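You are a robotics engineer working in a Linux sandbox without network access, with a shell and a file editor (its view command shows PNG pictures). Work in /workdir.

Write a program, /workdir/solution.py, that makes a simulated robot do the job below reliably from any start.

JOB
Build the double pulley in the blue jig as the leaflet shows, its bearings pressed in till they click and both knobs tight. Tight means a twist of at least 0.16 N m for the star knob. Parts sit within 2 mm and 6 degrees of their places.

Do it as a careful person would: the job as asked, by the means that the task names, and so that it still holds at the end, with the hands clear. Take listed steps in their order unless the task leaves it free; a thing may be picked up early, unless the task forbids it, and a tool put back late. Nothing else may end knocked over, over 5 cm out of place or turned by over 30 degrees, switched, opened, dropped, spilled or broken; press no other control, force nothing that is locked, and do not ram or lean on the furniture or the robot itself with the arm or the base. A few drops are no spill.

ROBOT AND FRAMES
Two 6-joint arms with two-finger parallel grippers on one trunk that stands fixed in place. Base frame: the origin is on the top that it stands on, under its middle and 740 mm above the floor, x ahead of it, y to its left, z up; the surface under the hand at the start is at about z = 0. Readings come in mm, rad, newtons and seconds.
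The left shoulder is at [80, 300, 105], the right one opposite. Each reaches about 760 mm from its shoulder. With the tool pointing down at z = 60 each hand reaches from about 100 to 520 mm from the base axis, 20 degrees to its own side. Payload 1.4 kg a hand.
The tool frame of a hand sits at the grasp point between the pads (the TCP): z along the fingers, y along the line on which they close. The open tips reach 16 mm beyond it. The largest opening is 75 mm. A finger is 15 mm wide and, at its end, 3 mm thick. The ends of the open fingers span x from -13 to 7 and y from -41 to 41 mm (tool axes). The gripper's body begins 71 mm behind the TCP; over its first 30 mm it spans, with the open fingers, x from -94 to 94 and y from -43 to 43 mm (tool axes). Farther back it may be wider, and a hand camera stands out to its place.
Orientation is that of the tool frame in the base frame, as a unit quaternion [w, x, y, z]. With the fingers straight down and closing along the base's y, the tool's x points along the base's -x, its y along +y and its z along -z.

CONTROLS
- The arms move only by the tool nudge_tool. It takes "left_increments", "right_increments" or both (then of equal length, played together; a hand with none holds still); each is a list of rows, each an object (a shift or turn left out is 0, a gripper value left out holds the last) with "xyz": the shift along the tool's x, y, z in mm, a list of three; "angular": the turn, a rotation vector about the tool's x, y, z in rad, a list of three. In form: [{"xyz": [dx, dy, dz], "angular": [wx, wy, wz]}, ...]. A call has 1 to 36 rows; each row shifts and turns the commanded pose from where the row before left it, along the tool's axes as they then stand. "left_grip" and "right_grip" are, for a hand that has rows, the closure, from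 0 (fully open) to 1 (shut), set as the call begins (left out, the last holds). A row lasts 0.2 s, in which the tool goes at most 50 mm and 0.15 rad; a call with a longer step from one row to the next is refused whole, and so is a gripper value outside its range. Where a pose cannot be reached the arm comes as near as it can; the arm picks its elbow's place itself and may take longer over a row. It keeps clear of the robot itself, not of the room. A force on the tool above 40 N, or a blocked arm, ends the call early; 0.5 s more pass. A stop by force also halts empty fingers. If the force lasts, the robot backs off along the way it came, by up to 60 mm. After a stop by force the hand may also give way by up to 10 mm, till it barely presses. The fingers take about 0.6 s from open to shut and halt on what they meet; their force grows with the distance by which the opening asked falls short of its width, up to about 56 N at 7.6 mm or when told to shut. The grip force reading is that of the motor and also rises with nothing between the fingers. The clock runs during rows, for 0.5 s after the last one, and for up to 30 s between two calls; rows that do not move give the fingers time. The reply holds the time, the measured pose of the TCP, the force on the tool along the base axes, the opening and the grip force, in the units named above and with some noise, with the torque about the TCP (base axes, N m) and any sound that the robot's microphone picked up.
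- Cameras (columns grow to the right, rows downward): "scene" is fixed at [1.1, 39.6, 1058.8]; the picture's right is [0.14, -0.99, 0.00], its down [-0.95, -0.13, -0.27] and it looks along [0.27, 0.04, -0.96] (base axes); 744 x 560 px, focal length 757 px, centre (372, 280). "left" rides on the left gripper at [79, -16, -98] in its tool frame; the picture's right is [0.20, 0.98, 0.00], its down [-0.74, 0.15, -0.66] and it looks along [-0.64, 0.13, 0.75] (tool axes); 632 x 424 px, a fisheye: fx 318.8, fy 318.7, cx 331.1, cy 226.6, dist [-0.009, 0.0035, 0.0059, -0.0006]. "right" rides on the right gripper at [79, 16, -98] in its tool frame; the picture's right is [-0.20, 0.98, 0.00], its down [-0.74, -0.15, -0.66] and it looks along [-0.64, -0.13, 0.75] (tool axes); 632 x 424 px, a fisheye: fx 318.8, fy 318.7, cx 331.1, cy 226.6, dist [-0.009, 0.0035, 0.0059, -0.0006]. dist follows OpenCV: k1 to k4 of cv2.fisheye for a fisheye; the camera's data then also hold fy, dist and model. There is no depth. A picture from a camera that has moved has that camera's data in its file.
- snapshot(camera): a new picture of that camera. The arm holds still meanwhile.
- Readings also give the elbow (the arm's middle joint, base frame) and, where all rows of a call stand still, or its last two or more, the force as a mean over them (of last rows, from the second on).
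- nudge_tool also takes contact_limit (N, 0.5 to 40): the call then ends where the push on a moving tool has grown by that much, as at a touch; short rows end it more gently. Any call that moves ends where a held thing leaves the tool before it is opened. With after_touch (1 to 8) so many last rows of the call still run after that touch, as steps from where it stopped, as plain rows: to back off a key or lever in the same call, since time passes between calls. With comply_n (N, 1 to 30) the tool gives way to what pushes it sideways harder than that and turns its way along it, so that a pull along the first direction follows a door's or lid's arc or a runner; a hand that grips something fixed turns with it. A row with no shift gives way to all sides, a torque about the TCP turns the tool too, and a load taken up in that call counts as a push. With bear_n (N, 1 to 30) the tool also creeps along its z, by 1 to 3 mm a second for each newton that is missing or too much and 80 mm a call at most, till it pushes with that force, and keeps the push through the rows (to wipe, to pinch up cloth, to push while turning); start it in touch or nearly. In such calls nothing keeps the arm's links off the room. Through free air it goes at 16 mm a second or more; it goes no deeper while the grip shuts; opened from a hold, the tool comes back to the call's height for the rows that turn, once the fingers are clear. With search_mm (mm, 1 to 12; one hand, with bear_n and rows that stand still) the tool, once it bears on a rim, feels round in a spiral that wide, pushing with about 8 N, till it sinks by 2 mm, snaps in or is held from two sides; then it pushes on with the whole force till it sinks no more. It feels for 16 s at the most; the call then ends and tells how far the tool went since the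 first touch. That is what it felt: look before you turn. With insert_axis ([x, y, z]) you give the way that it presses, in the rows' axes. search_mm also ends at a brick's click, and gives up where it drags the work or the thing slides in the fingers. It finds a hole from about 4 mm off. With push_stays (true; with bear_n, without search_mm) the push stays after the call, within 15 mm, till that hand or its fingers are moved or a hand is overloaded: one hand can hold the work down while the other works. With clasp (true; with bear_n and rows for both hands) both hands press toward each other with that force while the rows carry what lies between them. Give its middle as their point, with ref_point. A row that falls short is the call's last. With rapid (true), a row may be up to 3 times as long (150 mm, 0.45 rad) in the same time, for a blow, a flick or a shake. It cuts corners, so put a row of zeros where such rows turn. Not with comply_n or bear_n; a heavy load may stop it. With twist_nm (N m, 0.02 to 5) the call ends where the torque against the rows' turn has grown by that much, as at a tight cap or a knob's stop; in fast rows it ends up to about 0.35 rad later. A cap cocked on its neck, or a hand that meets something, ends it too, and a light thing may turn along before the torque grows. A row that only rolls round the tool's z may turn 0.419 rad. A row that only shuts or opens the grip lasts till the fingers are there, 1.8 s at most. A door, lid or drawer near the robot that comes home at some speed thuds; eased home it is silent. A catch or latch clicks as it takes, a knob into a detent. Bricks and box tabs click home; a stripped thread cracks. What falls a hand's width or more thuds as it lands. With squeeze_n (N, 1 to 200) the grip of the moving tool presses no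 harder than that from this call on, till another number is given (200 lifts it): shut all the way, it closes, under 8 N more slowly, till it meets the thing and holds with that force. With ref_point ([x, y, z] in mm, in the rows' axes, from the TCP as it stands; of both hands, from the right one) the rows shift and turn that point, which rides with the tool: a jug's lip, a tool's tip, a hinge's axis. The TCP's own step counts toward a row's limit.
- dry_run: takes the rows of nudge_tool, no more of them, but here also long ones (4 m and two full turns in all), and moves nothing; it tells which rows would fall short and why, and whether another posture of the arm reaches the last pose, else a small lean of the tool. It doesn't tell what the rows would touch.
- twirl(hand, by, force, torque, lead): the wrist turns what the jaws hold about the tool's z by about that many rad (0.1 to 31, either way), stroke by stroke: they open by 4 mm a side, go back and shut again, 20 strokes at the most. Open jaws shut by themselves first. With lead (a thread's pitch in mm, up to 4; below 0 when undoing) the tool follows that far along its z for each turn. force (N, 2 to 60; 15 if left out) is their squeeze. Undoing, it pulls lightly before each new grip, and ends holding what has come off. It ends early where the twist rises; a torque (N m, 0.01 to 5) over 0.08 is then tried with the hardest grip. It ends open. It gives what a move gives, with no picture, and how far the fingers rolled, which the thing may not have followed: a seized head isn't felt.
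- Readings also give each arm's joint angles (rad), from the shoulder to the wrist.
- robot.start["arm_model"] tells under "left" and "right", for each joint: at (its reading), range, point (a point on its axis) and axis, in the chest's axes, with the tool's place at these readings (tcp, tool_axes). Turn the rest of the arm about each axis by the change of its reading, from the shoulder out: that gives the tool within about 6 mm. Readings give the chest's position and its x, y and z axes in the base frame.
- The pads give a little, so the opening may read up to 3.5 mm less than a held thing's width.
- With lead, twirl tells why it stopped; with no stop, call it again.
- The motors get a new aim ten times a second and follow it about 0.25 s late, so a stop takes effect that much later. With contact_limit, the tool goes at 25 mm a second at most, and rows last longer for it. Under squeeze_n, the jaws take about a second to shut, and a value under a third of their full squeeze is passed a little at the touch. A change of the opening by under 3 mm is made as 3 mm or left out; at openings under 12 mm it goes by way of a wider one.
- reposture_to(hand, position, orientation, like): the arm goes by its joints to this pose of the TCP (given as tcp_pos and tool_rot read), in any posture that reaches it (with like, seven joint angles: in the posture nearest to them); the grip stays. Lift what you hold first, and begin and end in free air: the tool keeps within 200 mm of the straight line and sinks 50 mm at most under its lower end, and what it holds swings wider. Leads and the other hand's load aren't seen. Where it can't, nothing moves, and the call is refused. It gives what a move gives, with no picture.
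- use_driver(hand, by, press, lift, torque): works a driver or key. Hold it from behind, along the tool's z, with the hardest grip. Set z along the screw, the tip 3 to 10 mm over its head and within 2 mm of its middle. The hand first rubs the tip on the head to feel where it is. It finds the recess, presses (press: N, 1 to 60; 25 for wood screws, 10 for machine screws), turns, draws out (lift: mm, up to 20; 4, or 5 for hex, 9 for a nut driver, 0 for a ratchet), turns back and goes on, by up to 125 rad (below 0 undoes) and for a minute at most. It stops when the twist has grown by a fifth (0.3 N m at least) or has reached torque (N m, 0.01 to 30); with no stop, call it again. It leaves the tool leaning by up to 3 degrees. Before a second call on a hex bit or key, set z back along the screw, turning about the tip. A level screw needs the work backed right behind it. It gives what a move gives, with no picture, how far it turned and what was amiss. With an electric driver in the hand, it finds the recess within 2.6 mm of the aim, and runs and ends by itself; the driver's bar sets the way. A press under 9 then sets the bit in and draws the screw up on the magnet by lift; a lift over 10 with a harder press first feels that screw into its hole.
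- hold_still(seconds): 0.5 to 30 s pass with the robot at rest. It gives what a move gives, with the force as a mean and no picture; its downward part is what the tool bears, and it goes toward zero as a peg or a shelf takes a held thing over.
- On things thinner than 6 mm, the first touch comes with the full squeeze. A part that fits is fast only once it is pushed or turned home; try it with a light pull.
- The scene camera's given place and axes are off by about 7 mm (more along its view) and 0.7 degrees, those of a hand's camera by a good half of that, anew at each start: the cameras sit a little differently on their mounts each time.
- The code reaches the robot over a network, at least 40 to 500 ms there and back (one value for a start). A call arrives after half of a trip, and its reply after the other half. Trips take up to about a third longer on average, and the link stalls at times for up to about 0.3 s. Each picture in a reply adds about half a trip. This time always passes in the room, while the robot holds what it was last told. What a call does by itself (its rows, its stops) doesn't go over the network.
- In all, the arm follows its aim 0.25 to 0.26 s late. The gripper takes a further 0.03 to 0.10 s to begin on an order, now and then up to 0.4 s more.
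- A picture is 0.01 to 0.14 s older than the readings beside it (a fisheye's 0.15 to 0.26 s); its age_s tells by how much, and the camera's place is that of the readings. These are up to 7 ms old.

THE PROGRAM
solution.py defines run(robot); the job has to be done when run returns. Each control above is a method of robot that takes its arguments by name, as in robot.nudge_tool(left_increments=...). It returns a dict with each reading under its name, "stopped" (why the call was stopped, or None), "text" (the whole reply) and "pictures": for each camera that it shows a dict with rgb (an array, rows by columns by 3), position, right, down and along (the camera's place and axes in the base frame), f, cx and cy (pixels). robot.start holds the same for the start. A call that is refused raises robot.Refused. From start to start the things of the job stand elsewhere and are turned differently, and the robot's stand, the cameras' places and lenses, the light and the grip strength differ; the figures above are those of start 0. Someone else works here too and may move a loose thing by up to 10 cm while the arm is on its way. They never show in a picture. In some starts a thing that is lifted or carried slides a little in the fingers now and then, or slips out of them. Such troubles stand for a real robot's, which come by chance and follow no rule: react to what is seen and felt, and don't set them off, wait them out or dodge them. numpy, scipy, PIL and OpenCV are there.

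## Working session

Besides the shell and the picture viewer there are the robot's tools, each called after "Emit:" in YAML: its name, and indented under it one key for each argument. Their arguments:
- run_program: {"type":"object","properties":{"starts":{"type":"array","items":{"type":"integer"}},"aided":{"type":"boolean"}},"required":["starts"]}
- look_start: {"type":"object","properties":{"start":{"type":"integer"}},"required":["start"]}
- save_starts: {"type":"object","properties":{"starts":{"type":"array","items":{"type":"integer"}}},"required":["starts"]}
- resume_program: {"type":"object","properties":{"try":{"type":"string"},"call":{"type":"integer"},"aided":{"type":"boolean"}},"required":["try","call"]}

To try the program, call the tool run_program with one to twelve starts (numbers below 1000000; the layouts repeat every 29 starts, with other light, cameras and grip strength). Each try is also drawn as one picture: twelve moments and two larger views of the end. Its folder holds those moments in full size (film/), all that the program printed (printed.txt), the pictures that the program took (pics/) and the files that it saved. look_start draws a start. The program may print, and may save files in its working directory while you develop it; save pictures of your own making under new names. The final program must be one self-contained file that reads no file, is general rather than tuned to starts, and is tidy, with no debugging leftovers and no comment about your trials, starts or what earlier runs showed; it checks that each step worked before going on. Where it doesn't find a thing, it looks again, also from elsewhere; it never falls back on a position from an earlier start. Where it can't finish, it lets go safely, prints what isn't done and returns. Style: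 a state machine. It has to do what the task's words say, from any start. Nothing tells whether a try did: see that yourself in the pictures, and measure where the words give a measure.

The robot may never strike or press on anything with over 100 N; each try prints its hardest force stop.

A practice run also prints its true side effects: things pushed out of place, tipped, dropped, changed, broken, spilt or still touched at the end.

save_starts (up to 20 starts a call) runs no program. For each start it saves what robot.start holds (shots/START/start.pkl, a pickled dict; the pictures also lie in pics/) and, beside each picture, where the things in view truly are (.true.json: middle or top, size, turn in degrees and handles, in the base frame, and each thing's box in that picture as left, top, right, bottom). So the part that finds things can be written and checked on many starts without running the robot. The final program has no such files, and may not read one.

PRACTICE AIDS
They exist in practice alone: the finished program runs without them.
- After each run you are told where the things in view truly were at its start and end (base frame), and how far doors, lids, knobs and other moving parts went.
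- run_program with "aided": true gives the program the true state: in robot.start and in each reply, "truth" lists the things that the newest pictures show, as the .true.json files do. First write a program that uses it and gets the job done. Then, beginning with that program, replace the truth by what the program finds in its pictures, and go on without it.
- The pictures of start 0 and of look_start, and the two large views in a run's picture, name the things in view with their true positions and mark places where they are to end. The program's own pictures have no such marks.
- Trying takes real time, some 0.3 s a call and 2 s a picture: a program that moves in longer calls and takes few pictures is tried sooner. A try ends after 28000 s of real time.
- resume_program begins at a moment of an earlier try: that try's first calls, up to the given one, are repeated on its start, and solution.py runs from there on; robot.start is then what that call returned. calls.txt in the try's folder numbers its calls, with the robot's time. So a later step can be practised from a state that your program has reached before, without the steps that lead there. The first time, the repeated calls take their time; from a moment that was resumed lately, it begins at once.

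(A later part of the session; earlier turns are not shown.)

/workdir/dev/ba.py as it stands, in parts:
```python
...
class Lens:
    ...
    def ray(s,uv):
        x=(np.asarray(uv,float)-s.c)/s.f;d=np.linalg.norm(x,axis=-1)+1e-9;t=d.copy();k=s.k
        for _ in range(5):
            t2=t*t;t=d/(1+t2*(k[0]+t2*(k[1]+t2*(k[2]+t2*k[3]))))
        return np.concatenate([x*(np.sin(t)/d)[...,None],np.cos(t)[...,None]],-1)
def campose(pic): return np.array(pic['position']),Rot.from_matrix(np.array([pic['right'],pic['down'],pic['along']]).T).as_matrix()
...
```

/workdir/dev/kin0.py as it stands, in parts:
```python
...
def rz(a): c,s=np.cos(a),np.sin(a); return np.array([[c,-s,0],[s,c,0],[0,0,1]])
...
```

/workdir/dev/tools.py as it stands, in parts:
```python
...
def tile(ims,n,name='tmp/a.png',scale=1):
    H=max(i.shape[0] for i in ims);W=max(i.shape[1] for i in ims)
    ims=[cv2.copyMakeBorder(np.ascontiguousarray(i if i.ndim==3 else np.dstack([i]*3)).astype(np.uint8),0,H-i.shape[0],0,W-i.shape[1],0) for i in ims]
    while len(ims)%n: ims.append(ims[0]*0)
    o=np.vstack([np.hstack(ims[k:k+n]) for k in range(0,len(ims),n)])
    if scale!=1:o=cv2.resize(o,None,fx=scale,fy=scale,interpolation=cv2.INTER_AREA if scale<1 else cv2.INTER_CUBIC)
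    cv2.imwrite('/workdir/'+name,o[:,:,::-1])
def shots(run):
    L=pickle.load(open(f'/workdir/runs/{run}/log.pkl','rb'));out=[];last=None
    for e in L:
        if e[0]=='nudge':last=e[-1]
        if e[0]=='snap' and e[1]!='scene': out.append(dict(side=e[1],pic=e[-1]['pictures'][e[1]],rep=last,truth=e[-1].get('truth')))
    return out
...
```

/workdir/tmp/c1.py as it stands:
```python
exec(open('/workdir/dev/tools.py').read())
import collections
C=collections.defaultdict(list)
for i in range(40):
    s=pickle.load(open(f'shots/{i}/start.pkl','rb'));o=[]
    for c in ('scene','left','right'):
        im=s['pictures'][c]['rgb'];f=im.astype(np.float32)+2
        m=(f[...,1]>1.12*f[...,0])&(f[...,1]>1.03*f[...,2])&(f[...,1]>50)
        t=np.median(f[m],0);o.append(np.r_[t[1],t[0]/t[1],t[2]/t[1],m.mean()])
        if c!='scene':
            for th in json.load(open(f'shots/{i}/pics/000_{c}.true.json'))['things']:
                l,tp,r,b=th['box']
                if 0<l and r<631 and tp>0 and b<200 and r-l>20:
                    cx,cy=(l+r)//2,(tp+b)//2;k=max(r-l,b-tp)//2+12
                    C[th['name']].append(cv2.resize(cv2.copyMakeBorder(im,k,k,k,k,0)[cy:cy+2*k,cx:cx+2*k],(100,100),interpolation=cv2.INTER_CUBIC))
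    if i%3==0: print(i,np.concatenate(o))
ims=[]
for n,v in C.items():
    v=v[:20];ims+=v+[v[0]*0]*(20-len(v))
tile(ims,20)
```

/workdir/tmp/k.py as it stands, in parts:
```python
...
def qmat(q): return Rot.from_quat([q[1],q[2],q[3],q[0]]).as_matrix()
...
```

View /workdir/tmp/a.png

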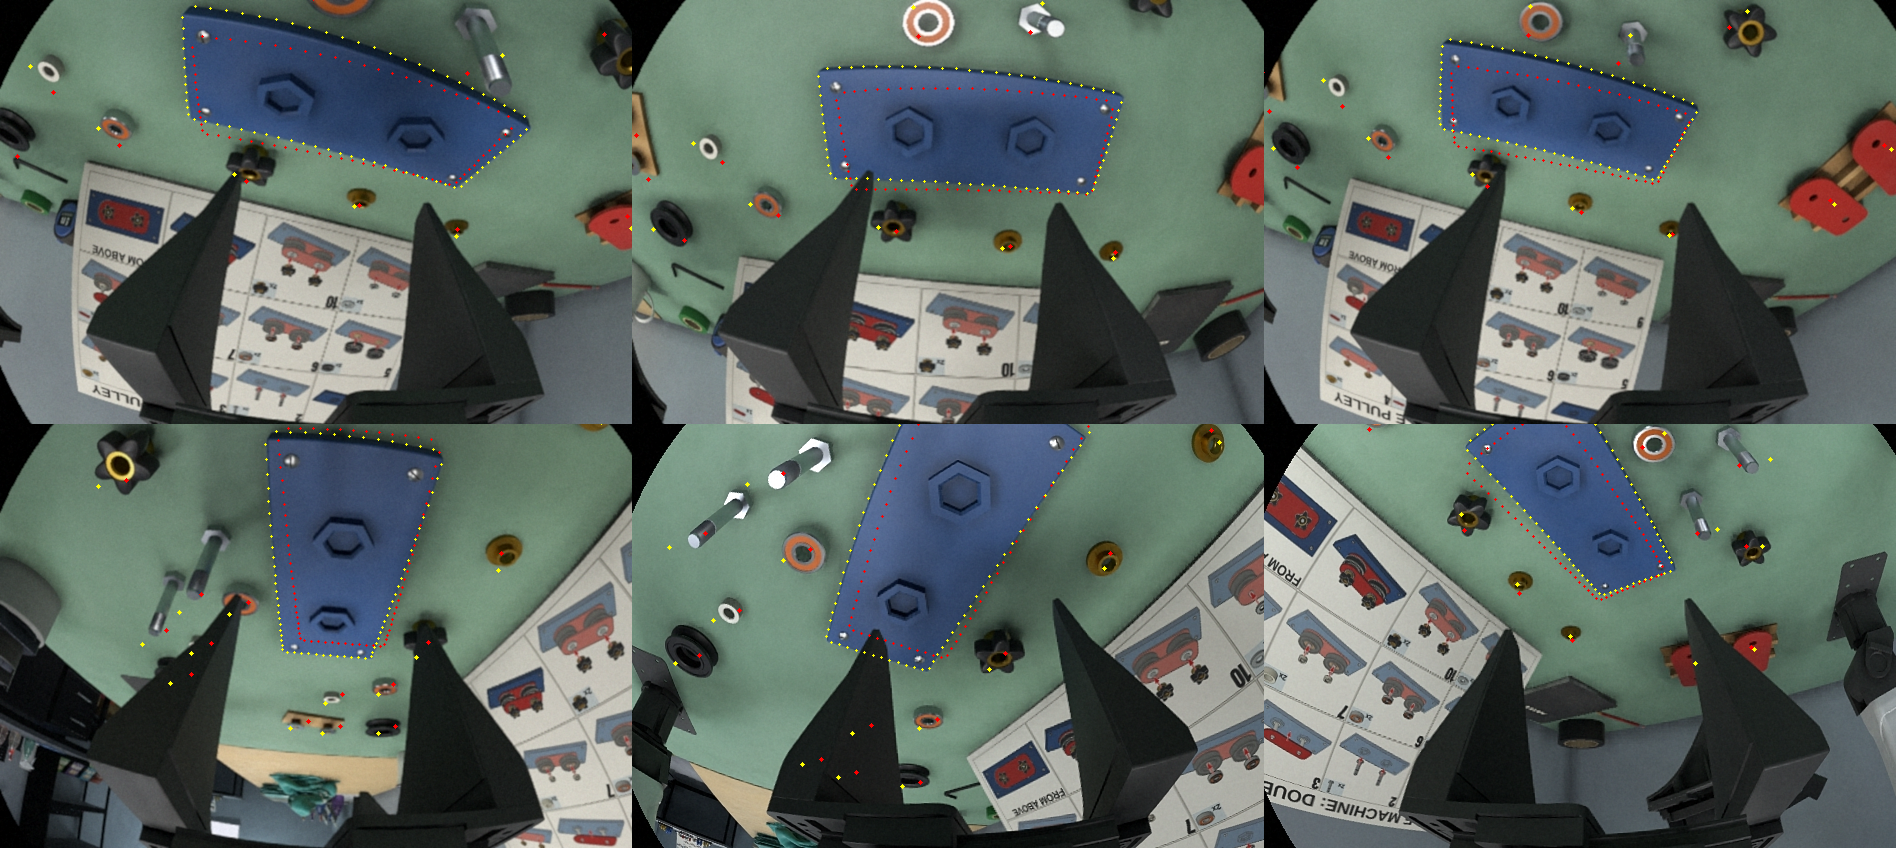

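```bash
cd /workdir; sed -i "s/th\['box'\]/th.get('box',[0,0,0,0])/" tmp/c1.py; python3 tmp/c1.py
```

```text
0 [146.     0.83   0.84   0.54 106.     0.79   0.85   0.45 160.     0.8    0.86   0.48]
3 [135.     0.79   0.89   0.37  84.     0.79   0.87   0.4  139.     0.78   0.87   0.53]
6 [111.     0.79   0.86   0.27  86.     0.77   0.84   0.39 127.     0.79   0.87   0.48]
9 [123.     0.78   0.88   0.39  85.     0.76   0.88   0.47 140.     0.79   0.86   0.52]
12 [149.     0.8    0.9    0.48 104.     0.81   0.88   0.47 176.     0.77   0.93   0.5 ]
15 [121.     0.79   0.89   0.37 101.     0.82   0.85   0.38 124.     0.73   0.91   0.46]
18 [124.     0.85   0.83   0.49  81.     0.83   0.81   0.47 112.     0.84   0.82   0.47]
21 [118.     0.83   0.84   0.34  72.     0.81   0.86   0.46 127.     0.85   0.84   0.49]
24 [110.     0.81   0.85   0.36  96.     0.77   0.86   0.46 133.     0.79   0.83   0.45]
27 [114.     0.86   0.86   0.34  87.     0.78   0.91   0.33 116.     0.79   0.85   0.48]
30 [110.     0.82   0.85   0.45  95.     0.8    0.84   0.41 126.     0.8    0.85   0.5 ]
33 [120.     0.81   0.88   0.43  82.     0.78   0.88   0.36 120.     0.78   0.86   0.47]
36 [107.     0.8    0.88   0.42  92.     0.82   0.86   0.39 120.     0.77   0.9    0.46]
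39 [134.     0.81   0.9    0.37 103.     0.78   0.92   0.4  136.     0.76   0.93   0.51]
```

View /workdir/tmp/a.png

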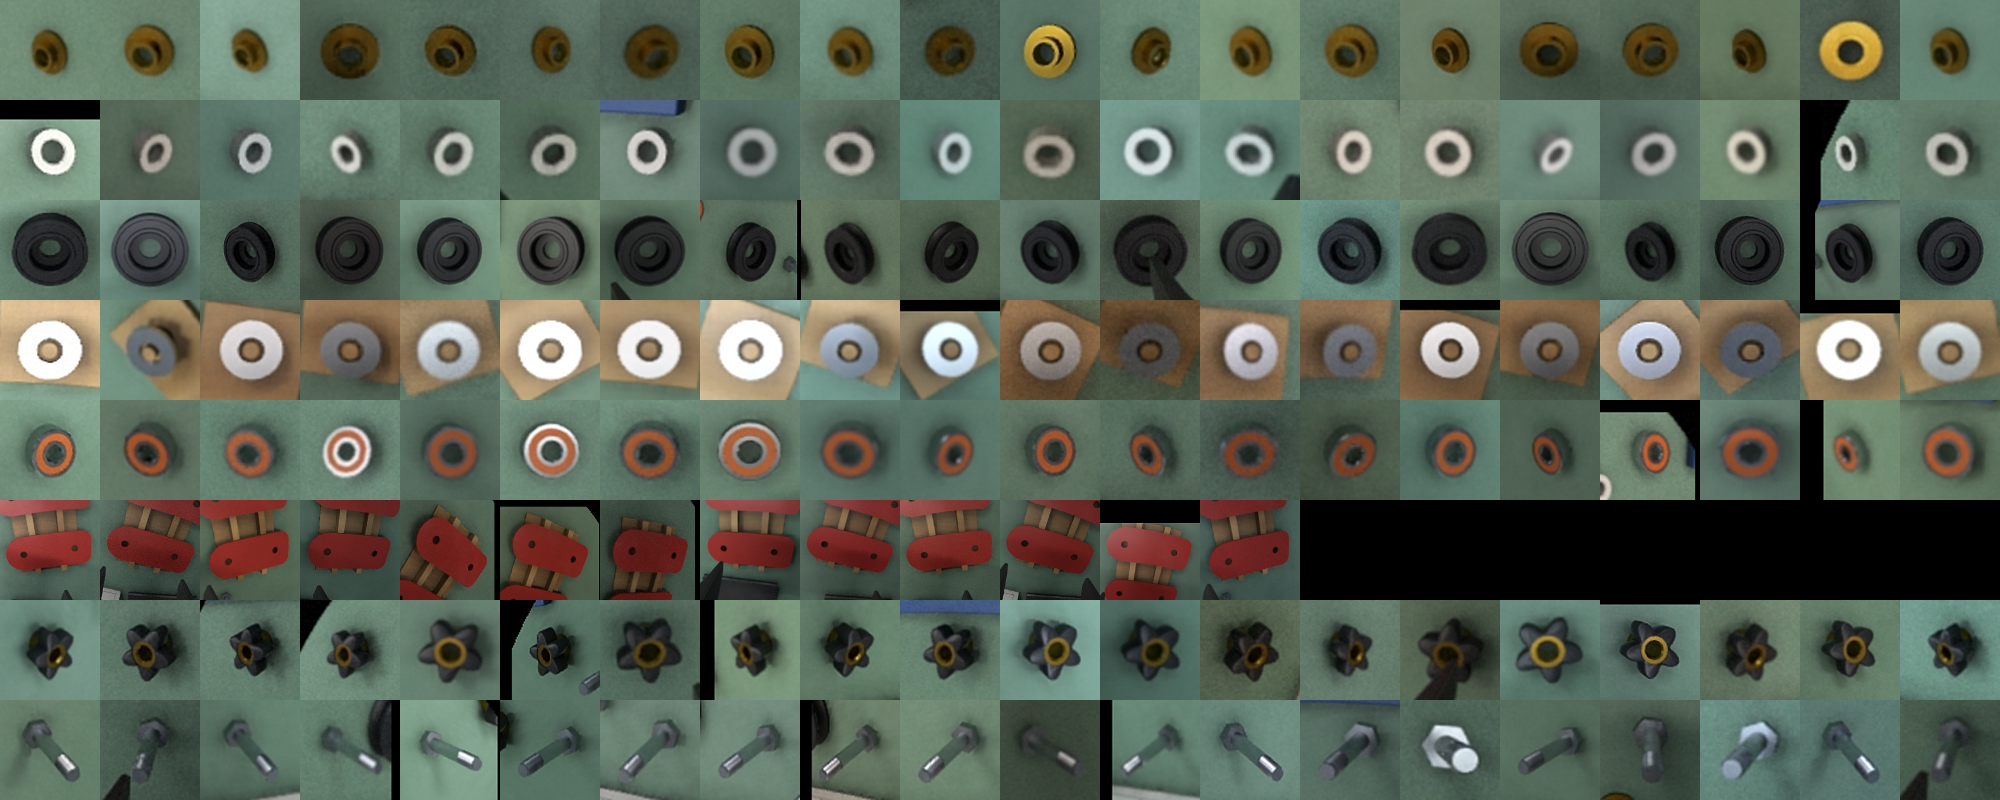

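```bash
cd /workdir; cat > tmp/lf.py <<'E'
exec(open('/workdir/dev/ba.py').read())
from scipy.optimize import minimize
def proj(c,P):
    d=P-c['position'];return np.stack([c['cx']+c['f']*(d@c['right'])/(d@c['along']),c['cy']+c['f']*(d@c['down'])/(d@c['along'])],-1)
def corners(x):
    R=rz(x[2]/200);t=x[5]/200
    return np.array([[x[0],x[1],0]+R@[v*np.cos(t),u,v*np.sin(t)] for u,v in ((-x[3]/2,0),(x[3]/2,0),(x[3]/2,x[4]),(-x[3]/2,x[4]))])
for i in (1,3,4,6,10,11,15,22,24,26,27,28,32,33,35,39,2):
    s=pickle.load(open(f'shots/{i}/start.pkl','rb'));c=s['pictures']['scene'];f=c['rgb'].astype(np.float32)+2
    m=(f[...,1]>1.12*f[...,0])&(f[...,1]>1.03*f[...,2])&(f[...,1]>50);t=np.median(f[m],0)
    g=f/t*[.8,1,.86]
    white=(g[...,0]>.95*g[...,1])&(g[...,2]<.97*g[...,0])&(g[...,1]>.9)&(g[...,2]>.8*g[...,0])
    bg=((g[...,1]>1.12*g[...,0])|(g[...,2]>1.08*g[...,0]))&(g[...,1]>.4)&(g[...,1]<1.3)
    w=cv2.morphologyEx(white.astype(np.uint8),cv2.MORPH_CLOSE,np.ones((15,15)))
    sc=w.astype(np.float32)*1.-(bg&(w==0))*1.
    def cost(x):
        M=np.zeros(sc.shape,np.uint8);cv2.fillPoly(M,[(proj(c,corners(x))*16).astype(np.int32)],255,cv2.LINE_AA,4);return -(M*sc).sum()/255
    best=None
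    for y0 in (-60,60,170):
        x=np.array([490,y0,0 if i!=2 else -140,400,290,170.])
        for k in range(3): r=minimize(cost,x,method='Nelder-Mead',options=dict(initial_simplex=np.vstack([x,x+np.eye(6)*25]),maxfev=350));x=r.x
        if best is None or r.fun<best.fun:best=r
    x=best.x
    im=c['rgb'].astype(float);m=((im[...,2]>1.5*im[...,0])&(im[...,2]>1.25*im[...,1])).astype(np.uint8)
    n,l,st,ce=cv2.connectedComponentsWithStats(m);u,v=ce[1+np.argmax(st[1:,4])]
    d=c['along']+c['right']*(u-c['cx'])/c['f']+c['down']*(v-c['cy'])/c['f'];J=c['position']+d*(8-c['position'][2])/d[2]
    print(i,x[:2]-J[:2],np.degrees(x[2]/200).round(),x[3:5],np.degrees(x[5]/200).round(),'jig',J[:2].round())
E
python3 tmp/lf.py
cat > tmp/v.py <<'E'
exec(open('dev/tools.py').read())
S=shots('004_start0')
def z(im,x,y,r=40,s=6): return cv2.resize(np.clip(im[y-r:y+r,x-r:x+r]*1.6,0,255).astype(np.uint8),None,fx=s,fy=s,interpolation=cv2.INTER_CUBIC)
tile([z(S[38]['pic']['rgb'],245,230),z(S[38]['pic']['rgb'],435,200),z(S[39]['pic']['rgb'],290,220),z(S[40]['pic']['rgb'],330,210),]+[cv2.resize(np.clip(S[k]['pic']['rgb'][100:,100:580]*2.5,0,255).astype(np.uint8),None,fx=1,fy=1) for k in (38,39,40,0)],4)
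E
python3 tmp/v.py
```

```text
1 [ 563.72 -733.37] -2.0 [446.11 299.5 ] 60.0 jig [-57. 750.]
3 [194.73  12.76] 1.0 [416.33 295.98] 59.0 jig [310. -70.]
4 [172.65  32.77] -5.0 [417.98 300.29] 60.0 jig [354.  64.]
6 [933.46 157.39] -7.0 [417.28 302.28] 61.0 jig [-438. -156.]
10 [184.61  25.54] 1.0 [418.03 300.57] 62.0 jig [352.  30.]
11 [159.07 -29.93] 4.0 [420.04 294.81] 59.0 jig [328. 114.]
15 [174.02   6.22] -1.0 [427.78 280.14] 50.0 jig [310. 146.]
22 [191.75  28.34] 0.0 [432.11 285.25] 53.0 jig [336. 117.]
24 [182.81 -23.75] -5.0 [422.72 298.76] 59.0 jig [331. 130.]
26 [185.63  32.1 ] 3.0 [420.73 281.24] 46.0 jig [318. 124.]
27 [184.65  34.14] -1.0 [389.07 372.16] 79.0 jig [ 308. -164.]
28 [194.12  -9.79] -2.0 [423.55 305.91] 61.0 jig [323.  36.]
32 [201.19  14.78] 1.0 [426.91 309.51] 62.0 jig [336. -79.]
33 [175.08  69.32] -5.0 [487.82 291.83] 53.0 jig [320.  26.]
35 [183.92 -18.56] -6.0 [421.16 299.75] 60.0 jig [333.  19.]
39 [179.86  25.94] 1.0 [415.07 299.93] 61.0 jig [317.  36.]
2 [ 130.81 -119.49] -46.0 [430.39 300.06] 60.0 jig [388. 151.]
```

View /workdir/tmp/a.png

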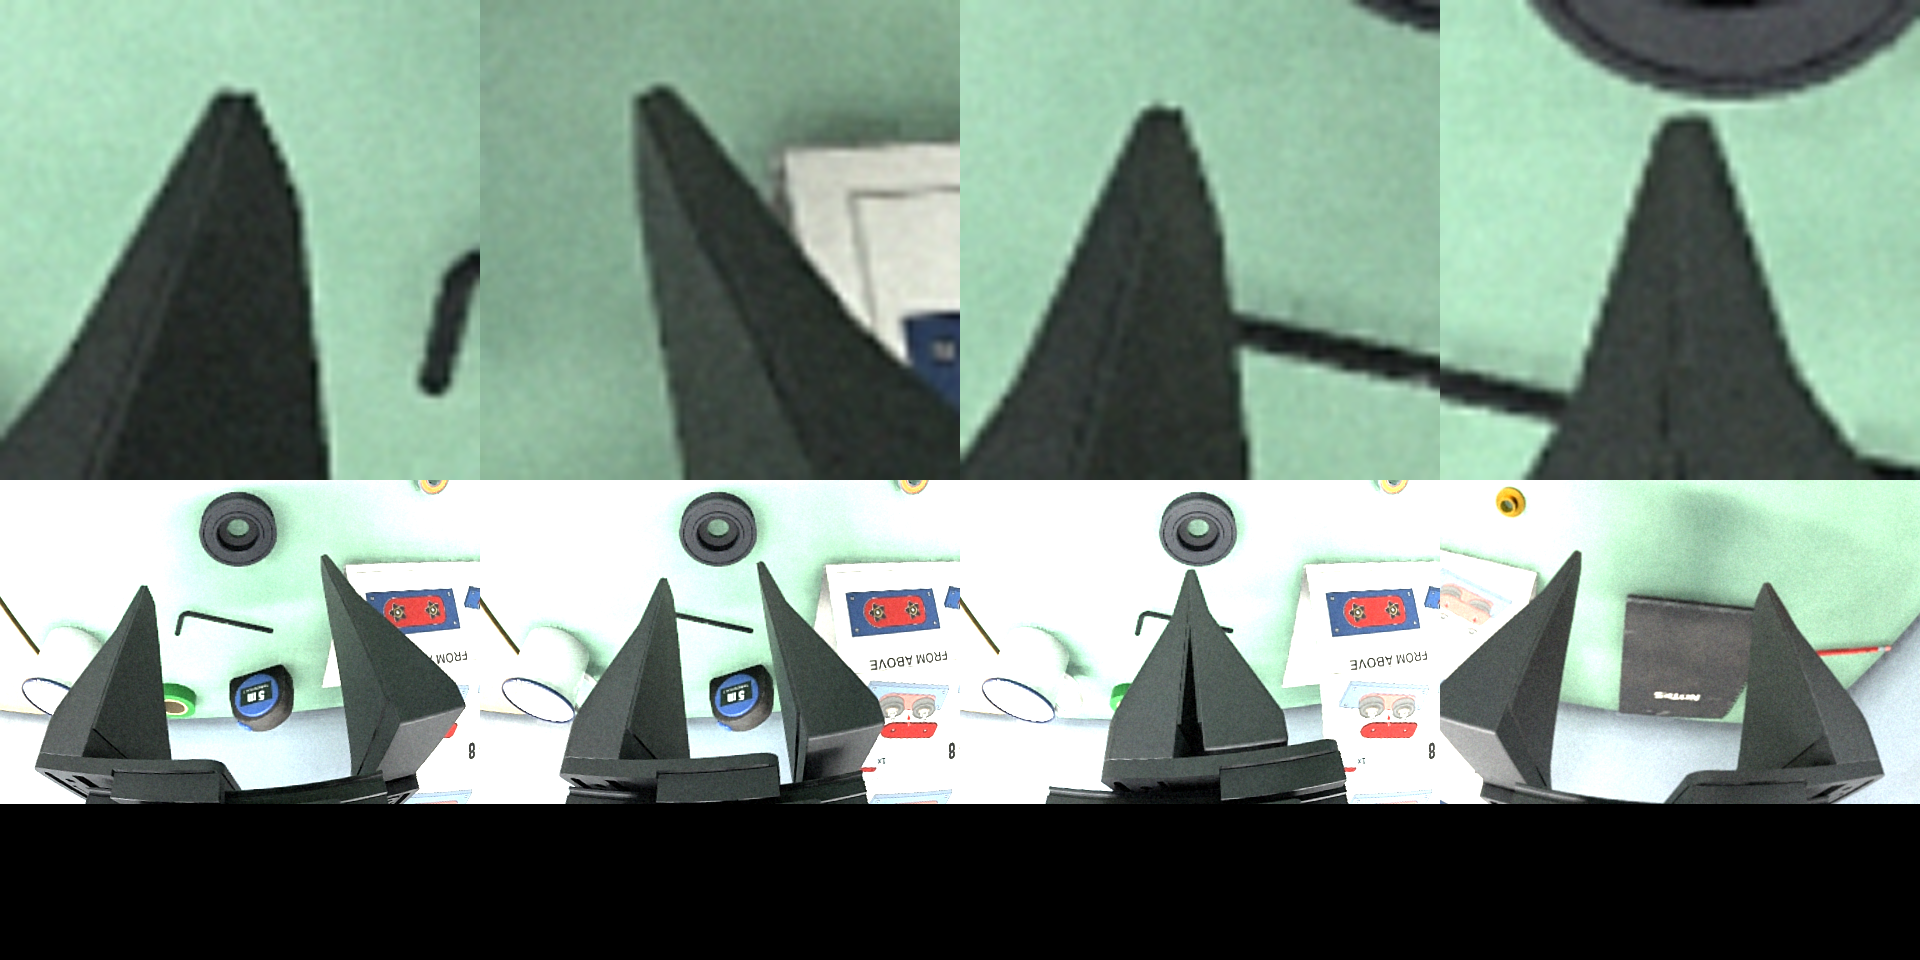

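```bash
cd /workdir; cat > tmp/ft.py <<'E'
exec(open('/workdir/dev/ba.py').read())
# silhouette of finger tips in the start pictures
def contour(rgb,guess):
    g=rgb.astype(np.float32)[...,1];x0,y0=guess[0]-40,guess[1]-28
    w=cv2.resize(g[y0:y0+70,x0:x0+80],None,fx=8,fy=8,interpolation=cv2.INTER_CUBIC)
    lo=np.percentile(w,8);hi=np.percentile(w,55)
    m=(w<(lo+hi)/2).astype(np.uint8);n,l,st,ce=cv2.connectedComponentsWithStats(m);m=l==1+np.argmax(st[1:,4])
    ys,xs=np.nonzero(m);top=ys.min()
    k=ys<top+12;u=xs[k].mean();col=m[:,int(u)];v=np.argmax(col)
    return np.array([(u+.5)/8-.5+x0,(v)/8-.5+y0]),hi/lo,m.mean()
G={'left':[(238,171),(428,203)],'right':[(244,205),(424,174)]}
for sd in G:
    out=[]
    for i in range(40):
        s=pickle.load(open(f'shots/{i}/start.pkl','rb'));pic=s['pictures'][sd];lens=Lens(pic);p,R=campose(pic)
        tR=qmat(s[sd+'_tool_rot']);p=tR.T@(p-s[sd+'_tcp_pos']);R=tR.T@R
        r=[contour(pic['rgb'],g) for g in G[sd]]
        if min(a[1] for a in r)<2 or max(a[2] for a in r)>.36: continue
        d=lens.ray(np.array([a[0] for a in r]))@R.T
        w=s[sd+'_gripper_width']+2
        A=np.c_[-d[0],d[1]];k,res,*_=np.linalg.lstsq(A,[0,w,0],rcond=None);m=p+(k[0]*d[0]+k[1]*d[1])/2
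        out.append(np.r_[i,r[0][0],r[1][0],m,np.sqrt(res),p])
    out=np.array(out);print(sd,len(out));print(out[:12]);print(np.median(out,0),out.std(0))
E
python3 tmp/ft.py
```

```text
left 29
[[  0.   236.24 170.   426.73 202.    12.01  -1.34   3.53   0.43  78.03 -16.44 -98.51]
 [  1.   235.49 170.88 407.23 200.88   2.93  -4.61  15.76   0.39  78.   -16.59 -98.29]
 [  2.   251.97 169.75 416.53 198.25   0.11   2.72  24.04   0.05  76.04 -16.04 -95.52]
 [  3.   246.25 172.   415.03 199.38   2.64   0.43  18.26   0.76  77.94 -16.34 -98.2 ]
 [  4.   232.95 177.   407.87 206.62   2.28  -4.39  12.13   0.21  77.94 -16.24 -98.4 ]
 [  5.   236.94 175.75 414.33 205.25   4.66  -2.15  10.96   0.33  78.08 -16.19 -98.33]
 [  7.   245.74 176.12 417.01 205.     2.23   0.39  14.88   0.09  78.   -16.79 -98.29]
 [  8.   259.43 165.12 418.35 206.38   0.44   4.91  22.36   6.3   77.97 -16.28 -98.12]
 [  9.   237.86 158.5  421.43 191.5   12.64  -2.22  10.28   0.48  78.14 -16.34 -98.35]
 [ 10.   252.14 169.88 419.89 200.     3.4    2.09  18.2    0.4   78.25 -16.94 -98.3 ]
 [ 11.   247.49 174.   419.86 205.62   3.81   1.51  13.54   0.92  78.24 -16.54 -98.49]
 [ 12.   231.38 167.5  408.63 198.     6.81  -5.83  12.75   0.22  78.14 -16.84 -98.65]]
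[ 17.   240.09 169.88 417.01 200.     4.94  -0.74  13.54   0.39  78.04 -16.48 -98.39] [12.35  7.2   5.16  8.13  4.71  3.89  3.    4.74  1.11  0.41  0.22  0.56]
right 37
[[  0.   243.57 205.   424.65 173.88   7.46   1.18   8.95   0.23  78.53  16.14 -97.87]
 [  1.   244.62 196.88 424.17 165.75   9.55   1.4   12.16   0.19  78.77  15.98 -97.69]
 [  2.   238.14 204.12 418.97 172.38   8.03  -1.12   9.64   0.2   78.16  15.85 -97.61]
 [  3.   248.14 197.62 419.23 167.62   4.91   0.64  17.61   0.27  78.15  15.84 -97.87]
 [  4.   243.66 199.   417.79 169.5    5.92  -0.42  14.97   0.1   78.28  16.18 -97.61]
 [  5.   229.86 199.   414.73 166.12  12.31  -3.13   7.91   0.24  78.62  15.83 -97.62]
 [  6.   242.38 191.   410.66 162.88   6.66  -2.33  20.79   0.68  78.35  15.93 -97.71]
 [  7.   246.31 197.88 419.82 167.     6.47   0.49  15.82   0.35  78.53  16.03 -97.84]
 [  8.   240.41 207.38 407.26 178.25   0.69  -4.84  17.3    0.25  78.38  16.08 -97.91]
 [  9.   243.53 203.75 420.57 172.75   5.69   0.15  11.81   0.29  78.24  16.24 -97.68]
 [ 10.   238.81 197.   429.01 163.12  13.76   2.02   5.85   0.5   78.41  15.74 -97.69]
 [ 11.   250.63 196.75 423.81 165.88   6.22   2.7   16.46   0.56  78.37  16.08 -97.75]]
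[ 19.   241.4  197.88 419.86 167.62   7.75   0.    11.81   0.22  78.38  15.95 -97.76] [11.75  8.06  5.05  6.39  5.66  4.56  2.32  5.68  1.06  0.17  0.14  0.14]
```

```bash
cd /workdir; mkdir -p src; cat > src/10_geometry.py <<'E'
import numpy as np
import cv2
from scipy.spatial.transform import Rotation

# ----------------------------------------------------------------------------
# Poses and kinematics. Lengths are in mm, angles in rad, poses are 4 x 4.
# ----------------------------------------------------------------------------

SIDES = {'left': 1.0, 'right': -1.0}
DOWN = np.diag([-1.0, 1.0, -1.0])
UP = np.array([0.0, 0.0, 1.0])
JOINT_LOW = np.array([-2.5, -1.536, -1.536, -3.1, -1.536, -2.059])
JOINT_HIGH = np.array([2.5, 2.059, 1.483, -0.035, 1.536, 2.059])
LINKS = np.array([[20, 0, 0], [0, 0, 264], [245, 0, 60], [0, 0, -74], [0, 0, 0], [-44, 0, -166.3]])
AXES = (2, 1, 1, 1, 0, 2)


def spin(axis, angle):
    """Rotation matrices about a coordinate axis, for one angle or many."""
    c, s = np.cos(angle), np.sin(angle)
    i, j = (axis + 1) % 3, (axis + 2) % 3
    rot = np.zeros(np.shape(angle) + (3, 3))
    rot[..., axis, axis] = 1.0
    rot[..., i, i] = rot[..., j, j] = c
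    rot[..., j, i], rot[..., i, j] = s, -s
    return rot


def from_rotvec(vec):
    return Rotation.from_rotvec(vec).as_matrix()


def to_rotvec(rot):
    return Rotation.from_matrix(rot).as_rotvec()


def pose(place=(0.0, 0.0, 0.0), rot=np.eye(3)):
    place, rot = np.asarray(place, float), np.asarray(rot, float)
    out = np.zeros(np.broadcast_shapes(place.shape[:-1], rot.shape[:-2]) + (4, 4))
    out[..., :3, :3], out[..., :3, 3], out[..., 3, 3] = rot, place, 1.0
    return out


def flat_pose(x, y, yaw=0.0, z=0.0):
    return pose((x, y, z), spin(2, yaw))


def small_pose(six):
    """The pose for a shift and a rotation vector."""
    return pose(six[:3], from_rotvec(six[3:]))


def shifted(frame, by):
    return pose(frame[..., :3, 3] + by, frame[..., :3, :3])


def inverse(frame):
    return np.linalg.inv(frame)


def apply(frame, points):
    return np.asarray(points, float) @ np.swapaxes(frame[..., :3, :3], -1, -2) + frame[..., None, :3, 3].squeeze(
        -2 if frame.ndim == 2 else ())


def yaw_of(frame):
    return np.arctan2(frame[1, 0], frame[0, 0])


def tool_rot(yaw, pitch=0.0):
    """Fingers down, closing level; pitch leans them away from the camera."""
    return spin(2, yaw) @ spin(1, -np.asarray(pitch)) @ DOWN


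def wrap(angle, period=2 * np.pi):
    return (angle + period / 2) % period - period / 2


def norm(vec):
    return np.linalg.norm(vec, axis=-1)


def ramp(x, low, high):
    return np.clip((x - low) / (high - low), 0.0, 1.0)


def shoulder(side):
    return np.array([60.0, 300.0 * SIDES[side], 105.0])


def chain(side, joints):
    """The joints' places and axes, and the tool's pose, by the arm's drawing."""
    joints = np.asarray(joints, float)
    place, rot = shoulder(side) + 0 * joints[..., :3], np.eye(3)
    places, axes = [], []
    for k, axis in enumerate(AXES):
        rot = rot @ spin(axis, joints[..., k])
        places.append(place)
        axes.append(rot[..., axis])
        place = place + rot @ LINKS[k]
    return np.stack(places, -2), np.stack(axes, -2), pose(place, rot @ DOWN)


def forward(side, joints):
    return chain(side, joints)[2]


def backward(side, tool):
    """The joint angles for tool poses; NaN where the arm is too short."""
    rot = tool[..., :3, :3] @ DOWN
    wrist = tool[..., :3, 3] - rot @ LINKS[5] - shoulder(side)
    swing = np.arctan2(wrist[..., 1], wrist[..., 0])
    rest = spin(2, -swing) @ rot
    lean = np.arcsin(np.clip(-rest[..., 1, 2], -1, 1))
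    slope = np.arctan2(rest[..., 0, 2], rest[..., 2, 2])
    roll = np.arctan2(rest[..., 1, 0], rest[..., 1, 1])
    out = np.hypot(wrist[..., 0], wrist[..., 1]) - 20 + 74 * np.sin(slope)
    high = wrist[..., 2] + 74 * np.cos(slope)
    upper, lower, span = 264.0, np.hypot(245, 60), np.hypot(out, high)
    cosine = (upper ** 2 + span ** 2 - lower ** 2) / (2 * upper * span)
    lift = np.arctan2(out, high) - np.arccos(np.where(np.abs(cosine) < 1, cosine, np.nan))
    fore = np.arctan2(60, 245) - np.arctan2(high - upper * np.cos(lift), out - upper * np.sin(lift))
    return np.stack([swing, lift, fore - lift, slope - fore, lean, roll], -1)


def joint_room(joints):
    """How far the joints are from their ends; below 0 out of reach."""
    room = np.minimum(joints - JOINT_LOW, JOINT_HIGH - joints)
    room[..., 2] = np.minimum(room[..., 2], joints[..., 2] + 1.1)
    return np.nan_to_num(room.min(-1), nan=-1.0)


def gravity_torques(side, joints):
    """Roughly what the arm's weight puts on each joint, in N m."""
    places, axes, tool = chain(side, joints)
    at = [places[..., k, :] for k in range(6)]
    masses = ((1.2, (at[1] + at[2]) / 2, 1), (1.0, (at[2] + at[3]) / 2, 2), (0.45, at[3], 2),
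              (0.4, at[4], 3), (0.8, at[5] + 60 * tool[..., :3, 2], 5))
    torques = np.zeros(np.shape(joints))
    for mass, centre, last in masses:
        torque = (np.cross(centre[..., None, :] - places, -9.81e-3 * mass * UP) * axes).sum(-1)
        torques[..., :last + 1] += torque[..., :last + 1]
    return torques


def least_squares(residuals, guess, rounds=6, robust=None):
    """Gauss-Newton; with robust, residuals far over that size count little."""
    x = np.array(guess, float)
    for _ in range(rounds):
        now = residuals(x)
        slopes = np.stack([(residuals(x + step) - now) / 1e-4 for step in 1e-4 * np.eye(len(x))], 1)
        weights = 1 / (1 + (now / robust) ** 2) if robust is not None else np.ones(len(now))
        weighted = slopes * weights[:, None]
        x = x - np.linalg.solve(weighted.T @ slopes + 1e-9 * np.eye(len(x)), weighted.T @ now)
    return x


E
python3 - <<'E'
import re
p='/workdir/src/10_geometry.py';s=open(p).read()
a=s.index("def apply(frame, points):");b=s.index("def yaw_of")
s=s[:a]+'''def apply(frame, points):
    """Points in a frame (or in each of many frames), in its parent's axes."""
    place = frame[:3, 3] if frame.ndim == 2 else frame[..., None, :3, 3]
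    return np.asarray(points, float) @ np.swapaxes(frame[..., :3, :3], -1, -2) + place


'''+s[b:]
open(p,'w').write(s)
E
cat > dev/rec.py <<'E'
# development only: records every call
import pickle as _pk, time as _tm, traceback as _tb
class Recorder:
    def __init__(s,robot):
        s._r=robot;s.Refused=robot.Refused;s.start=robot.start;s.log=[];s.notes=open('notes.txt','w');s.n=0;s.truth=None
        s._add('start',{},robot.start)
    def _add(s,name,kw,r):
        r2={k:v for k,v in r.items() if k!='pictures'};r2['pictures']={}
        for c,p in r['pictures'].items():
            r2['pictures'][c]={k:v for k,v in p.items() if k!='rgb'};r2['pictures'][c]['png']=cv2.imencode('.png',p['rgb'],[cv2.IMWRITE_PNG_COMPRESSION,1])[1]
        if r.get('truth'): s.truth=r['truth']
        s.log.append(dict(n=s.n,name=name,kw=kw,reply=r2,tags={}))
    def tag(s,**kw): s.log[-1]['tags'].update(kw)
    def note(s,*a):
        with np.printoptions(precision=2,suppress=True,linewidth=200): print(f'[{s.n}]',*a,file=s.notes,flush=True)
    def __getattr__(s,name):
        f=getattr(s._r,name)
        def call(**kw):
            s.n+=1
            try: r=f(**kw)
            except s.Refused as e: s.note('REFUSED',name,e);raise
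            s._add(name,kw,r)
            extra=[l for l in r['text'].split('\n') if not l.startswith(('t:','left_','right_','chest','taken')) and 'joints allow' not in l]
            if extra or r['stopped']: s.note('  robot:',name,r['stopped'],' | '.join(extra))
            return r
        return call
    def save(s): _pk.dump(s.log,open('log.pkl','wb'))
REC=None
def note(*a):
    if REC: REC.note(*a)
def tag(**kw):
    if REC: REC.tag(**kw)
E
cat >> dev/tools.py <<'E'
def load(run):
    L=pickle.load(open(f'/workdir/runs/{run}/log.pkl','rb'))
    return L
def getpic(e,cam=None):
    P=e['reply']['pictures'];cam=cam or list(P)[0];p=dict(P[cam]);p['rgb']=cv2.imdecode(p.pop('png'),1);return p
def src(*names):
    return ''.join(open(f).read() for f in sorted(glob.glob('/workdir/src/*.py')) if not names or any(n in f for n in names))
E
cat > tmp/collect.py <<'E'
def run(robot):
    global REC
    robot=REC=Recorder(robot);rep={'r':robot.start}
    def read(side):
        r=rep['r'];w,x,y,z=r[side+'_tool_rot'];return pose(r[side+'_tcp_pos'],Rotation.from_quat([x,y,z,w]).as_matrix())
    def go(side,T,grip=None):
        a0=backward(side,read(side));a1=backward(side,T)
        n=int(np.ceil(max(np.abs(a1-a0).max()/.11,norm(T[:3,3]-read(side)[:3,3])/35,norm(to_rotvec(read(side)[:3,:3].T@T[:3,:3]))/.1)))+2
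        t=np.r_[0,np.cumsum(np.r_[np.ones(n-2),.5,.2])];t/=t[-1]
        P=forward(side,a0+t[:,None]*(a1-a0));D=inverse(P[:-1])@P[1:]
        rows=[{'xyz':d[:3,3].tolist(),'angular':to_rotvec(d[:3,:3]).tolist()} for d in D]+[{}]
        for k in range(0,len(rows),36):
            kw={side+'_increments':rows[k:k+36]}
            if grip is not None: kw[side+'_grip']=grip
            rep['r']=robot.nudge_tool(**kw)
    def snap(side,**t): robot.snapshot(camera=side);tag(**t)
    def along(side,swing,r,z,roll,pitch):
        return pose(shoulder(side)*[1,1,0]+[r*np.cos(swing),r*np.sin(swing),z],tool_rot(swing+roll,pitch))
    things=[t for t in robot.start['truth'] if t['name'] in ('side plate','axle bolt','flanged bush','pulley wheel','spacer','washer','ball bearing','star knob')]
    rng=np.random.default_rng(int(things[0]['centre'][0]))
    c=robot.start['pictures']['scene'];im=c['rgb'].astype(float)
    m=((im[...,2]>1.7*im[...,0])&(im[...,2]>1.4*im[...,1])).astype(np.uint8)
    n,l,st,ce=cv2.connectedComponentsWithStats(m);u,v=ce[1+np.argmax(st[1:,4])]
    d=c['along']+c['right']*(u-c['cx'])/c['f']+c['down']*(v-c['cy'])/c['f']
    J=c['position']+d*(8-c['position'][2])/d[2];note('jig',J)
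    for side,s in SIDES.items():
        for sw,r,z,roll,p in ((.6,230,165,0,0),(0,230,165,0,0),(-.6,230,165,0,0),(-.9,260,160,-.8,0),(-.5,330,140,-1.7,0),(.4,330,140,1.4,0),(.3,340,150,0,.1),(-.3,340,150,0,.1)):
            T=along(side,s*sw,r,z,s*roll,p)
            if joint_room(backward(side,T))>.02: go(side,T);snap(side,what='survey')
        k=0
        while k<9:
            yaw=rng.uniform(-2.4,2.4);pit=rng.uniform(-.1,.35);z=rng.uniform(100,170)
            ahead=(z+98)*np.tan(.35+pit)-79
            T=pose(np.array([J[0],J[1],z])+spin(2,yaw)@[-ahead*.8+rng.uniform(-20,20),rng.uniform(-20,20),0],tool_rot(yaw,pit))
            if joint_room(backward(side,T))<.04 or T[0,3]>390: continue
            go(side,T);snap(side,what='jig');k+=1
        for t in sorted(things,key=lambda t:np.arctan2(t['centre'][1]-300*s,t['centre'][0]-60)*s):
            X=np.array(t['centre'])
            if X[1]*s<-30 or np.hypot(*X[:2])<170 or np.hypot(X[0]-60,X[1]-300*s)<200: continue
            for k in range(200):
                sw=np.arctan2(X[1]-300*s,X[0]-60);yaw=sw+rng.uniform(-1.4,1.4)*(.4 if X[0]>410 else 1);pit=rng.uniform(0,.25) if X[0]<410 else .3
                T=pose(np.array([X[0],X[1],88])+spin(2,yaw)@[-10-70*pit,0,0],tool_rot(yaw,pit))
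                if joint_room(backward(side,T))>.04: go(side,T);snap(side,what='part',thing=t);break
        go(side,along(side,s*.35,230,165,0,0))
        for g in (.3,.6,.85,0): go(side,read(side),g);snap(side,what='fingers')
    robot.snapshot(camera='scene')
    robot.save()
E
cat src/10_geometry.py dev/rec.py tmp/collect.py > solution.py; python3 - <<'E'
exec(open('/workdir/solution.py').read())
a=np.array([[.3,.4,.1,-.6,.2,.7],[-.5,.9,-.3,-.9,-.3,-1.5]])
print(backward('left',forward('left',a)),gravity_torques('left',a),joint_room(a),joint_room(a[0]))
E
```

```text
[[ 0.3  0.4  0.1 -0.6  0.2  0.7]
 [-0.5  0.9 -0.3 -0.9 -0.3 -1.5]] [[ 0.00000000e+00  8.55231029e+00  5.27458390e+00  1.33040182e-01
  -9.30820571e-02 -2.16840434e-17]
 [ 0.00000000e+00  1.19630254e+01  5.36977845e+00  3.90375351e-01
   1.32939424e-01 -6.24500451e-17]] [0.565 0.559] 0.565
```

Emit:
run_program:
  starts: [0,4,10,13,18,20]
  aided: true

```text
start 0: the simulator could not run this start; take another

start 4: the program ran to its end; ended at 193 s after 117 calls; force stops 0; side effects: none; picture: runs/005_start4/film.png
truly, at the start (base frame, mm): side plate middle [317.0, 315.0, 18.0], turned -94.0 degrees; side plate middle [407.0, 309.0, 18.0], turned -94.0 degrees; axle bolt middle [221.0, 312.0, 26.0], turned 4.0 degrees; flanged bush middle [208.0, 367.0, 5.0], turned -142.0 degrees; pulley wheel middle [241.0, -207.0, 8.0], turned -112.0 degrees; spacer middle [316.0, -192.0, 4.0], turned -79.0 degrees; washer middle [351.0, -307.0, 17.0], turned -109.0 degrees; axle bolt middle [260.0, -91.0, 26.0], turned -37.0 degrees; flanged bush middle [270.0, -25.0, 5.0], turned -167.0 degrees; pulley wheel middle [385.0, -196.0, 8.0], turned 169.0 degrees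; spacer middle [445.0, -73.0, 4.0], turned -11.0 degrees; washer middle [400.0, -324.0, 17.0], turned -109.0 degrees; ball bearing middle [182.0, -48.0, 5.0], turned 21.0 degrees; star knob middle [411.0, 145.0, 11.0], turned 0.0 degrees; ball bearing middle [421.0, -453.0, 5.0], turned 89.0 degrees; star knob middle [406.0, 57.0, 11.0], turned 163.0 degrees
truly, at the end (base frame, mm): side plate middle [317.0, 315.0, 18.0], turned -94.0 degrees; side plate middle [407.0, 309.0, 18.0], turned -94.0 degrees; axle bolt middle [221.0, 312.0, 26.0], turned 4.0 degrees; flanged bush middle [208.0, 367.0, 5.0], turned -142.0 degrees; pulley wheel middle [241.0, -207.0, 8.0], turned -112.0 degrees; spacer middle [316.0, -192.0, 4.0], turned -79.0 degrees; washer middle [351.0, -307.0, 17.0], turned -109.0 degrees; axle bolt middle [260.0, -91.0, 26.0], turned -37.0 degrees; flanged bush middle [270.0, -25.0, 5.0], turned -167.0 degrees; pulley wheel middle [385.0, -196.0, 8.0], turned 169.0 degrees; spacer middle [445.0, -73.0, 4.0], turned -11.0 degrees; washer middle [400.0, -324.0, 17.0], turned -109.0 degrees; ball bearing middle [182.0, -48.0, 5.0], turned 21.0 degrees; star knob middle [411.0, 145.0, 11.0], turned 0.0 degrees; ball bearing middle [421.0, -453.0, 5.0], turned 89.0 degrees; star knob middle [406.0, 57.0, 11.0], turned 163.0 degrees

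start 10: the program ran to its end; ended at 215 s after 115 calls; force stops 0; side effects: none; picture: runs/005_start10/film.png
truly, at the start (base frame, mm): side plate middle [294.0, 376.0, 18.0], turned -60.0 degrees; side plate middle [372.0, 421.0, 18.0], turned -60.0 degrees; axle bolt middle [461.0, 416.0, 26.0], turned -145.0 degrees; flanged bush middle [427.0, 108.0, 5.0], turned 161.0 degrees; pulley wheel middle [141.0, -179.0, 8.0], turned 4.0 degrees; spacer middle [464.0, -203.0, 4.0], turned -41.0 degrees; washer middle [194.0, -345.0, 17.0], turned -62.0 degrees; axle bolt middle [205.0, 81.0, 26.0], turned 100.0 degrees; flanged bush middle [251.0, 199.0, 5.0], turned -38.0 degrees; pulley wheel middle [374.0, 186.0, 8.0], turned -72.0 degrees; spacer middle [170.0, -42.0, 4.0], turned 163.0 degrees; washer middle [240.0, -321.0, 17.0], turned -62.0 degrees; ball bearing middle [367.0, -286.0, 5.0], turned 139.0 degrees; star knob middle [422.0, 11.0, 11.0], turned -55.0 degrees; ball bearing middle [161.0, -97.0, 5.0], turned -149.0 degrees; star knob middle [445.0, -87.0, 11.0], turned -160.0 degrees
truly, at the end (base frame, mm): side plate middle [294.0, 376.0, 18.0], turned -60.0 degrees; side plate middle [372.0, 421.0, 18.0], turned -60.0 degrees; axle bolt middle [461.0, 416.0, 26.0], turned -145.0 degrees; flanged bush middle [427.0, 108.0, 5.0], turned 161.0 degrees; pulley wheel middle [141.0, -179.0, 8.0], turned 4.0 degrees; spacer middle [464.0, -203.0, 4.0], turned -41.0 degrees; washer middle [194.0, -345.0, 17.0], turned -62.0 degrees; axle bolt middle [205.0, 81.0, 26.0], turned 100.0 degrees; flanged bush middle [251.0, 199.0, 5.0], turned -38.0 degrees; pulley wheel middle [374.0, 186.0, 8.0], turned -72.0 degrees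; spacer middle [170.0, -42.0, 4.0], turned 163.0 degrees; washer middle [240.0, -321.0, 17.0], turned -62.0 degrees; ball bearing middle [367.0, -286.0, 5.0], turned 139.0 degrees; star knob middle [422.0, 11.0, 11.0], turned -55.0 degrees; ball bearing middle [161.0, -97.0, 5.0], turned -149.0 degrees; star knob middle [445.0, -87.0, 11.0], turned -160.0 degrees

start 13: the program ran to its end; ended at 183 s after 113 calls; force stops 0; side effects: none; picture: runs/005_start13/film.png
truly, at the start (base frame, mm): side plate middle [300.0, 393.0, 18.0], turned -75.0 degrees; side plate middle [387.0, 417.0, 18.0], turned -75.0 degrees; axle bolt middle [144.0, -86.0, 26.0], turned -7.0 degrees; flanged bush middle [329.0, 216.0, 5.0], turned -95.0 degrees; pulley wheel middle [250.0, -241.0, 8.0], turned -128.0 degrees; spacer middle [381.0, -214.0, 4.0], turned -87.0 degrees; washer middle [195.0, -368.0, 17.0], turned -86.0 degrees; axle bolt middle [425.0, -10.0, 26.0], turned 164.0 degrees; flanged bush middle [269.0, -55.0, 5.0], turned 33.0 degrees; pulley wheel middle [195.0, -1.0, 8.0], turned 157.0 degrees; spacer middle [321.0, -187.0, 4.0], turned -122.0 degrees; washer middle [247.0, -364.0, 17.0], turned -86.0 degrees; ball bearing middle [416.0, -360.0, 5.0], turned -175.0 degrees; star knob middle [130.0, 146.0, 11.0], turned -138.0 degrees; ball bearing middle [431.0, -98.0, 5.0], turned 51.0 degrees; star knob middle [261.0, -117.0, 11.0], turned 48.0 degrees
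truly, at the end (base frame, mm): side plate middle [300.0, 393.0, 18.0], turned -75.0 degrees; side plate middle [387.0, 417.0, 18.0], turned -75.0 degrees; axle bolt middle [144.0, -86.0, 26.0], turned -7.0 degrees; flanged bush middle [329.0, 216.0, 5.0], turned -95.0 degrees; pulley wheel middle [250.0, -241.0, 8.0], turned -128.0 degrees; spacer middle [381.0, -214.0, 4.0], turned -87.0 degrees; washer middle [195.0, -368.0, 17.0], turned -86.0 degrees; axle bolt middle [425.0, -10.0, 26.0], turned 164.0 degrees; flanged bush middle [269.0, -55.0, 5.0], turned 33.0 degrees; pulley wheel middle [195.0, -1.0, 8.0], turned 157.0 degrees; spacer middle [321.0, -187.0, 4.0], turned -122.0 degrees; washer middle [247.0, -364.0, 17.0], turned -86.0 degrees; ball bearing middle [416.0, -360.0, 5.0], turned -175.0 degrees; star knob middle [130.0, 146.0, 11.0], turned -138.0 degrees; ball bearing middle [431.0, -98.0, 5.0], turned 51.0 degrees; star knob middle [261.0, -117.0, 11.0], turned 48.0 degrees

start 18: the simulator could not run this start; take another

start 20: the program ran to its end; ended at 214 s after 119 calls; force stops 0; side effects: none; picture: runs/005_start20/film.png
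truly, at the start (base frame, mm): side plate middle [308.0, 320.0, 18.0], turned -94.0 degrees; side plate middle [397.0, 314.0, 18.0], turned -94.0 degrees; axle bolt middle [429.0, -90.0, 26.0], turned -114.0 degrees; flanged bush middle [450.0, 6.0, 5.0], turned 74.0 degrees; pulley wheel middle [217.0, -366.0, 8.0], turned 71.0 degrees; spacer middle [220.0, -116.0, 4.0], turned 97.0 degrees; washer middle [368.0, -293.0, 17.0], turned -62.0 degrees; axle bolt middle [210.0, 136.0, 26.0], turned -18.0 degrees; flanged bush middle [215.0, 476.0, 5.0], turned -41.0 degrees; pulley wheel middle [432.0, 109.0, 8.0], turned 8.0 degrees; spacer middle [284.0, -266.0, 4.0], turned 131.0 degrees; washer middle [414.0, -269.0, 17.0], turned -62.0 degrees; ball bearing middle [250.0, -21.0, 5.0], turned -174.0 degrees; star knob middle [202.0, 48.0, 11.0], turned -69.0 degrees; ball bearing middle [172.0, -263.0, 5.0], turned 108.0 degrees; star knob middle [361.0, -188.0, 11.0], turned 133.0 degrees
truly, at the end (base frame, mm): side plate middle [308.0, 320.0, 18.0], turned -94.0 degrees; side plate middle [397.0, 314.0, 18.0], turned -94.0 degrees; axle bolt middle [429.0, -90.0, 26.0], turned -114.0 degrees; flanged bush middle [450.0, 6.0, 5.0], turned 74.0 degrees; pulley wheel middle [217.0, -366.0, 8.0], turned 71.0 degrees; spacer middle [220.0, -116.0, 4.0], turned 97.0 degrees; washer middle [368.0, -293.0, 17.0], turned -62.0 degrees; axle bolt middle [210.0, 136.0, 26.0], turned -18.0 degrees; flanged bush middle [215.0, 476.0, 5.0], turned -41.0 degrees; pulley wheel middle [432.0, 109.0, 8.0], turned 8.0 degrees; spacer middle [284.0, -266.0, 4.0], turned 131.0 degrees; washer middle [414.0, -269.0, 17.0], turned -62.0 degrees; ball bearing middle [250.0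, -21.0, 5.0], turned -174.0 degrees; star knob middle [202.0, 48.0, 11.0], turned -69.0 degrees; ball bearing middle [172.0, -263.0, 5.0], turned 108.0 degrees; star knob middle [361.0, -188.0, 11.0], turned 133.0 degrees
```

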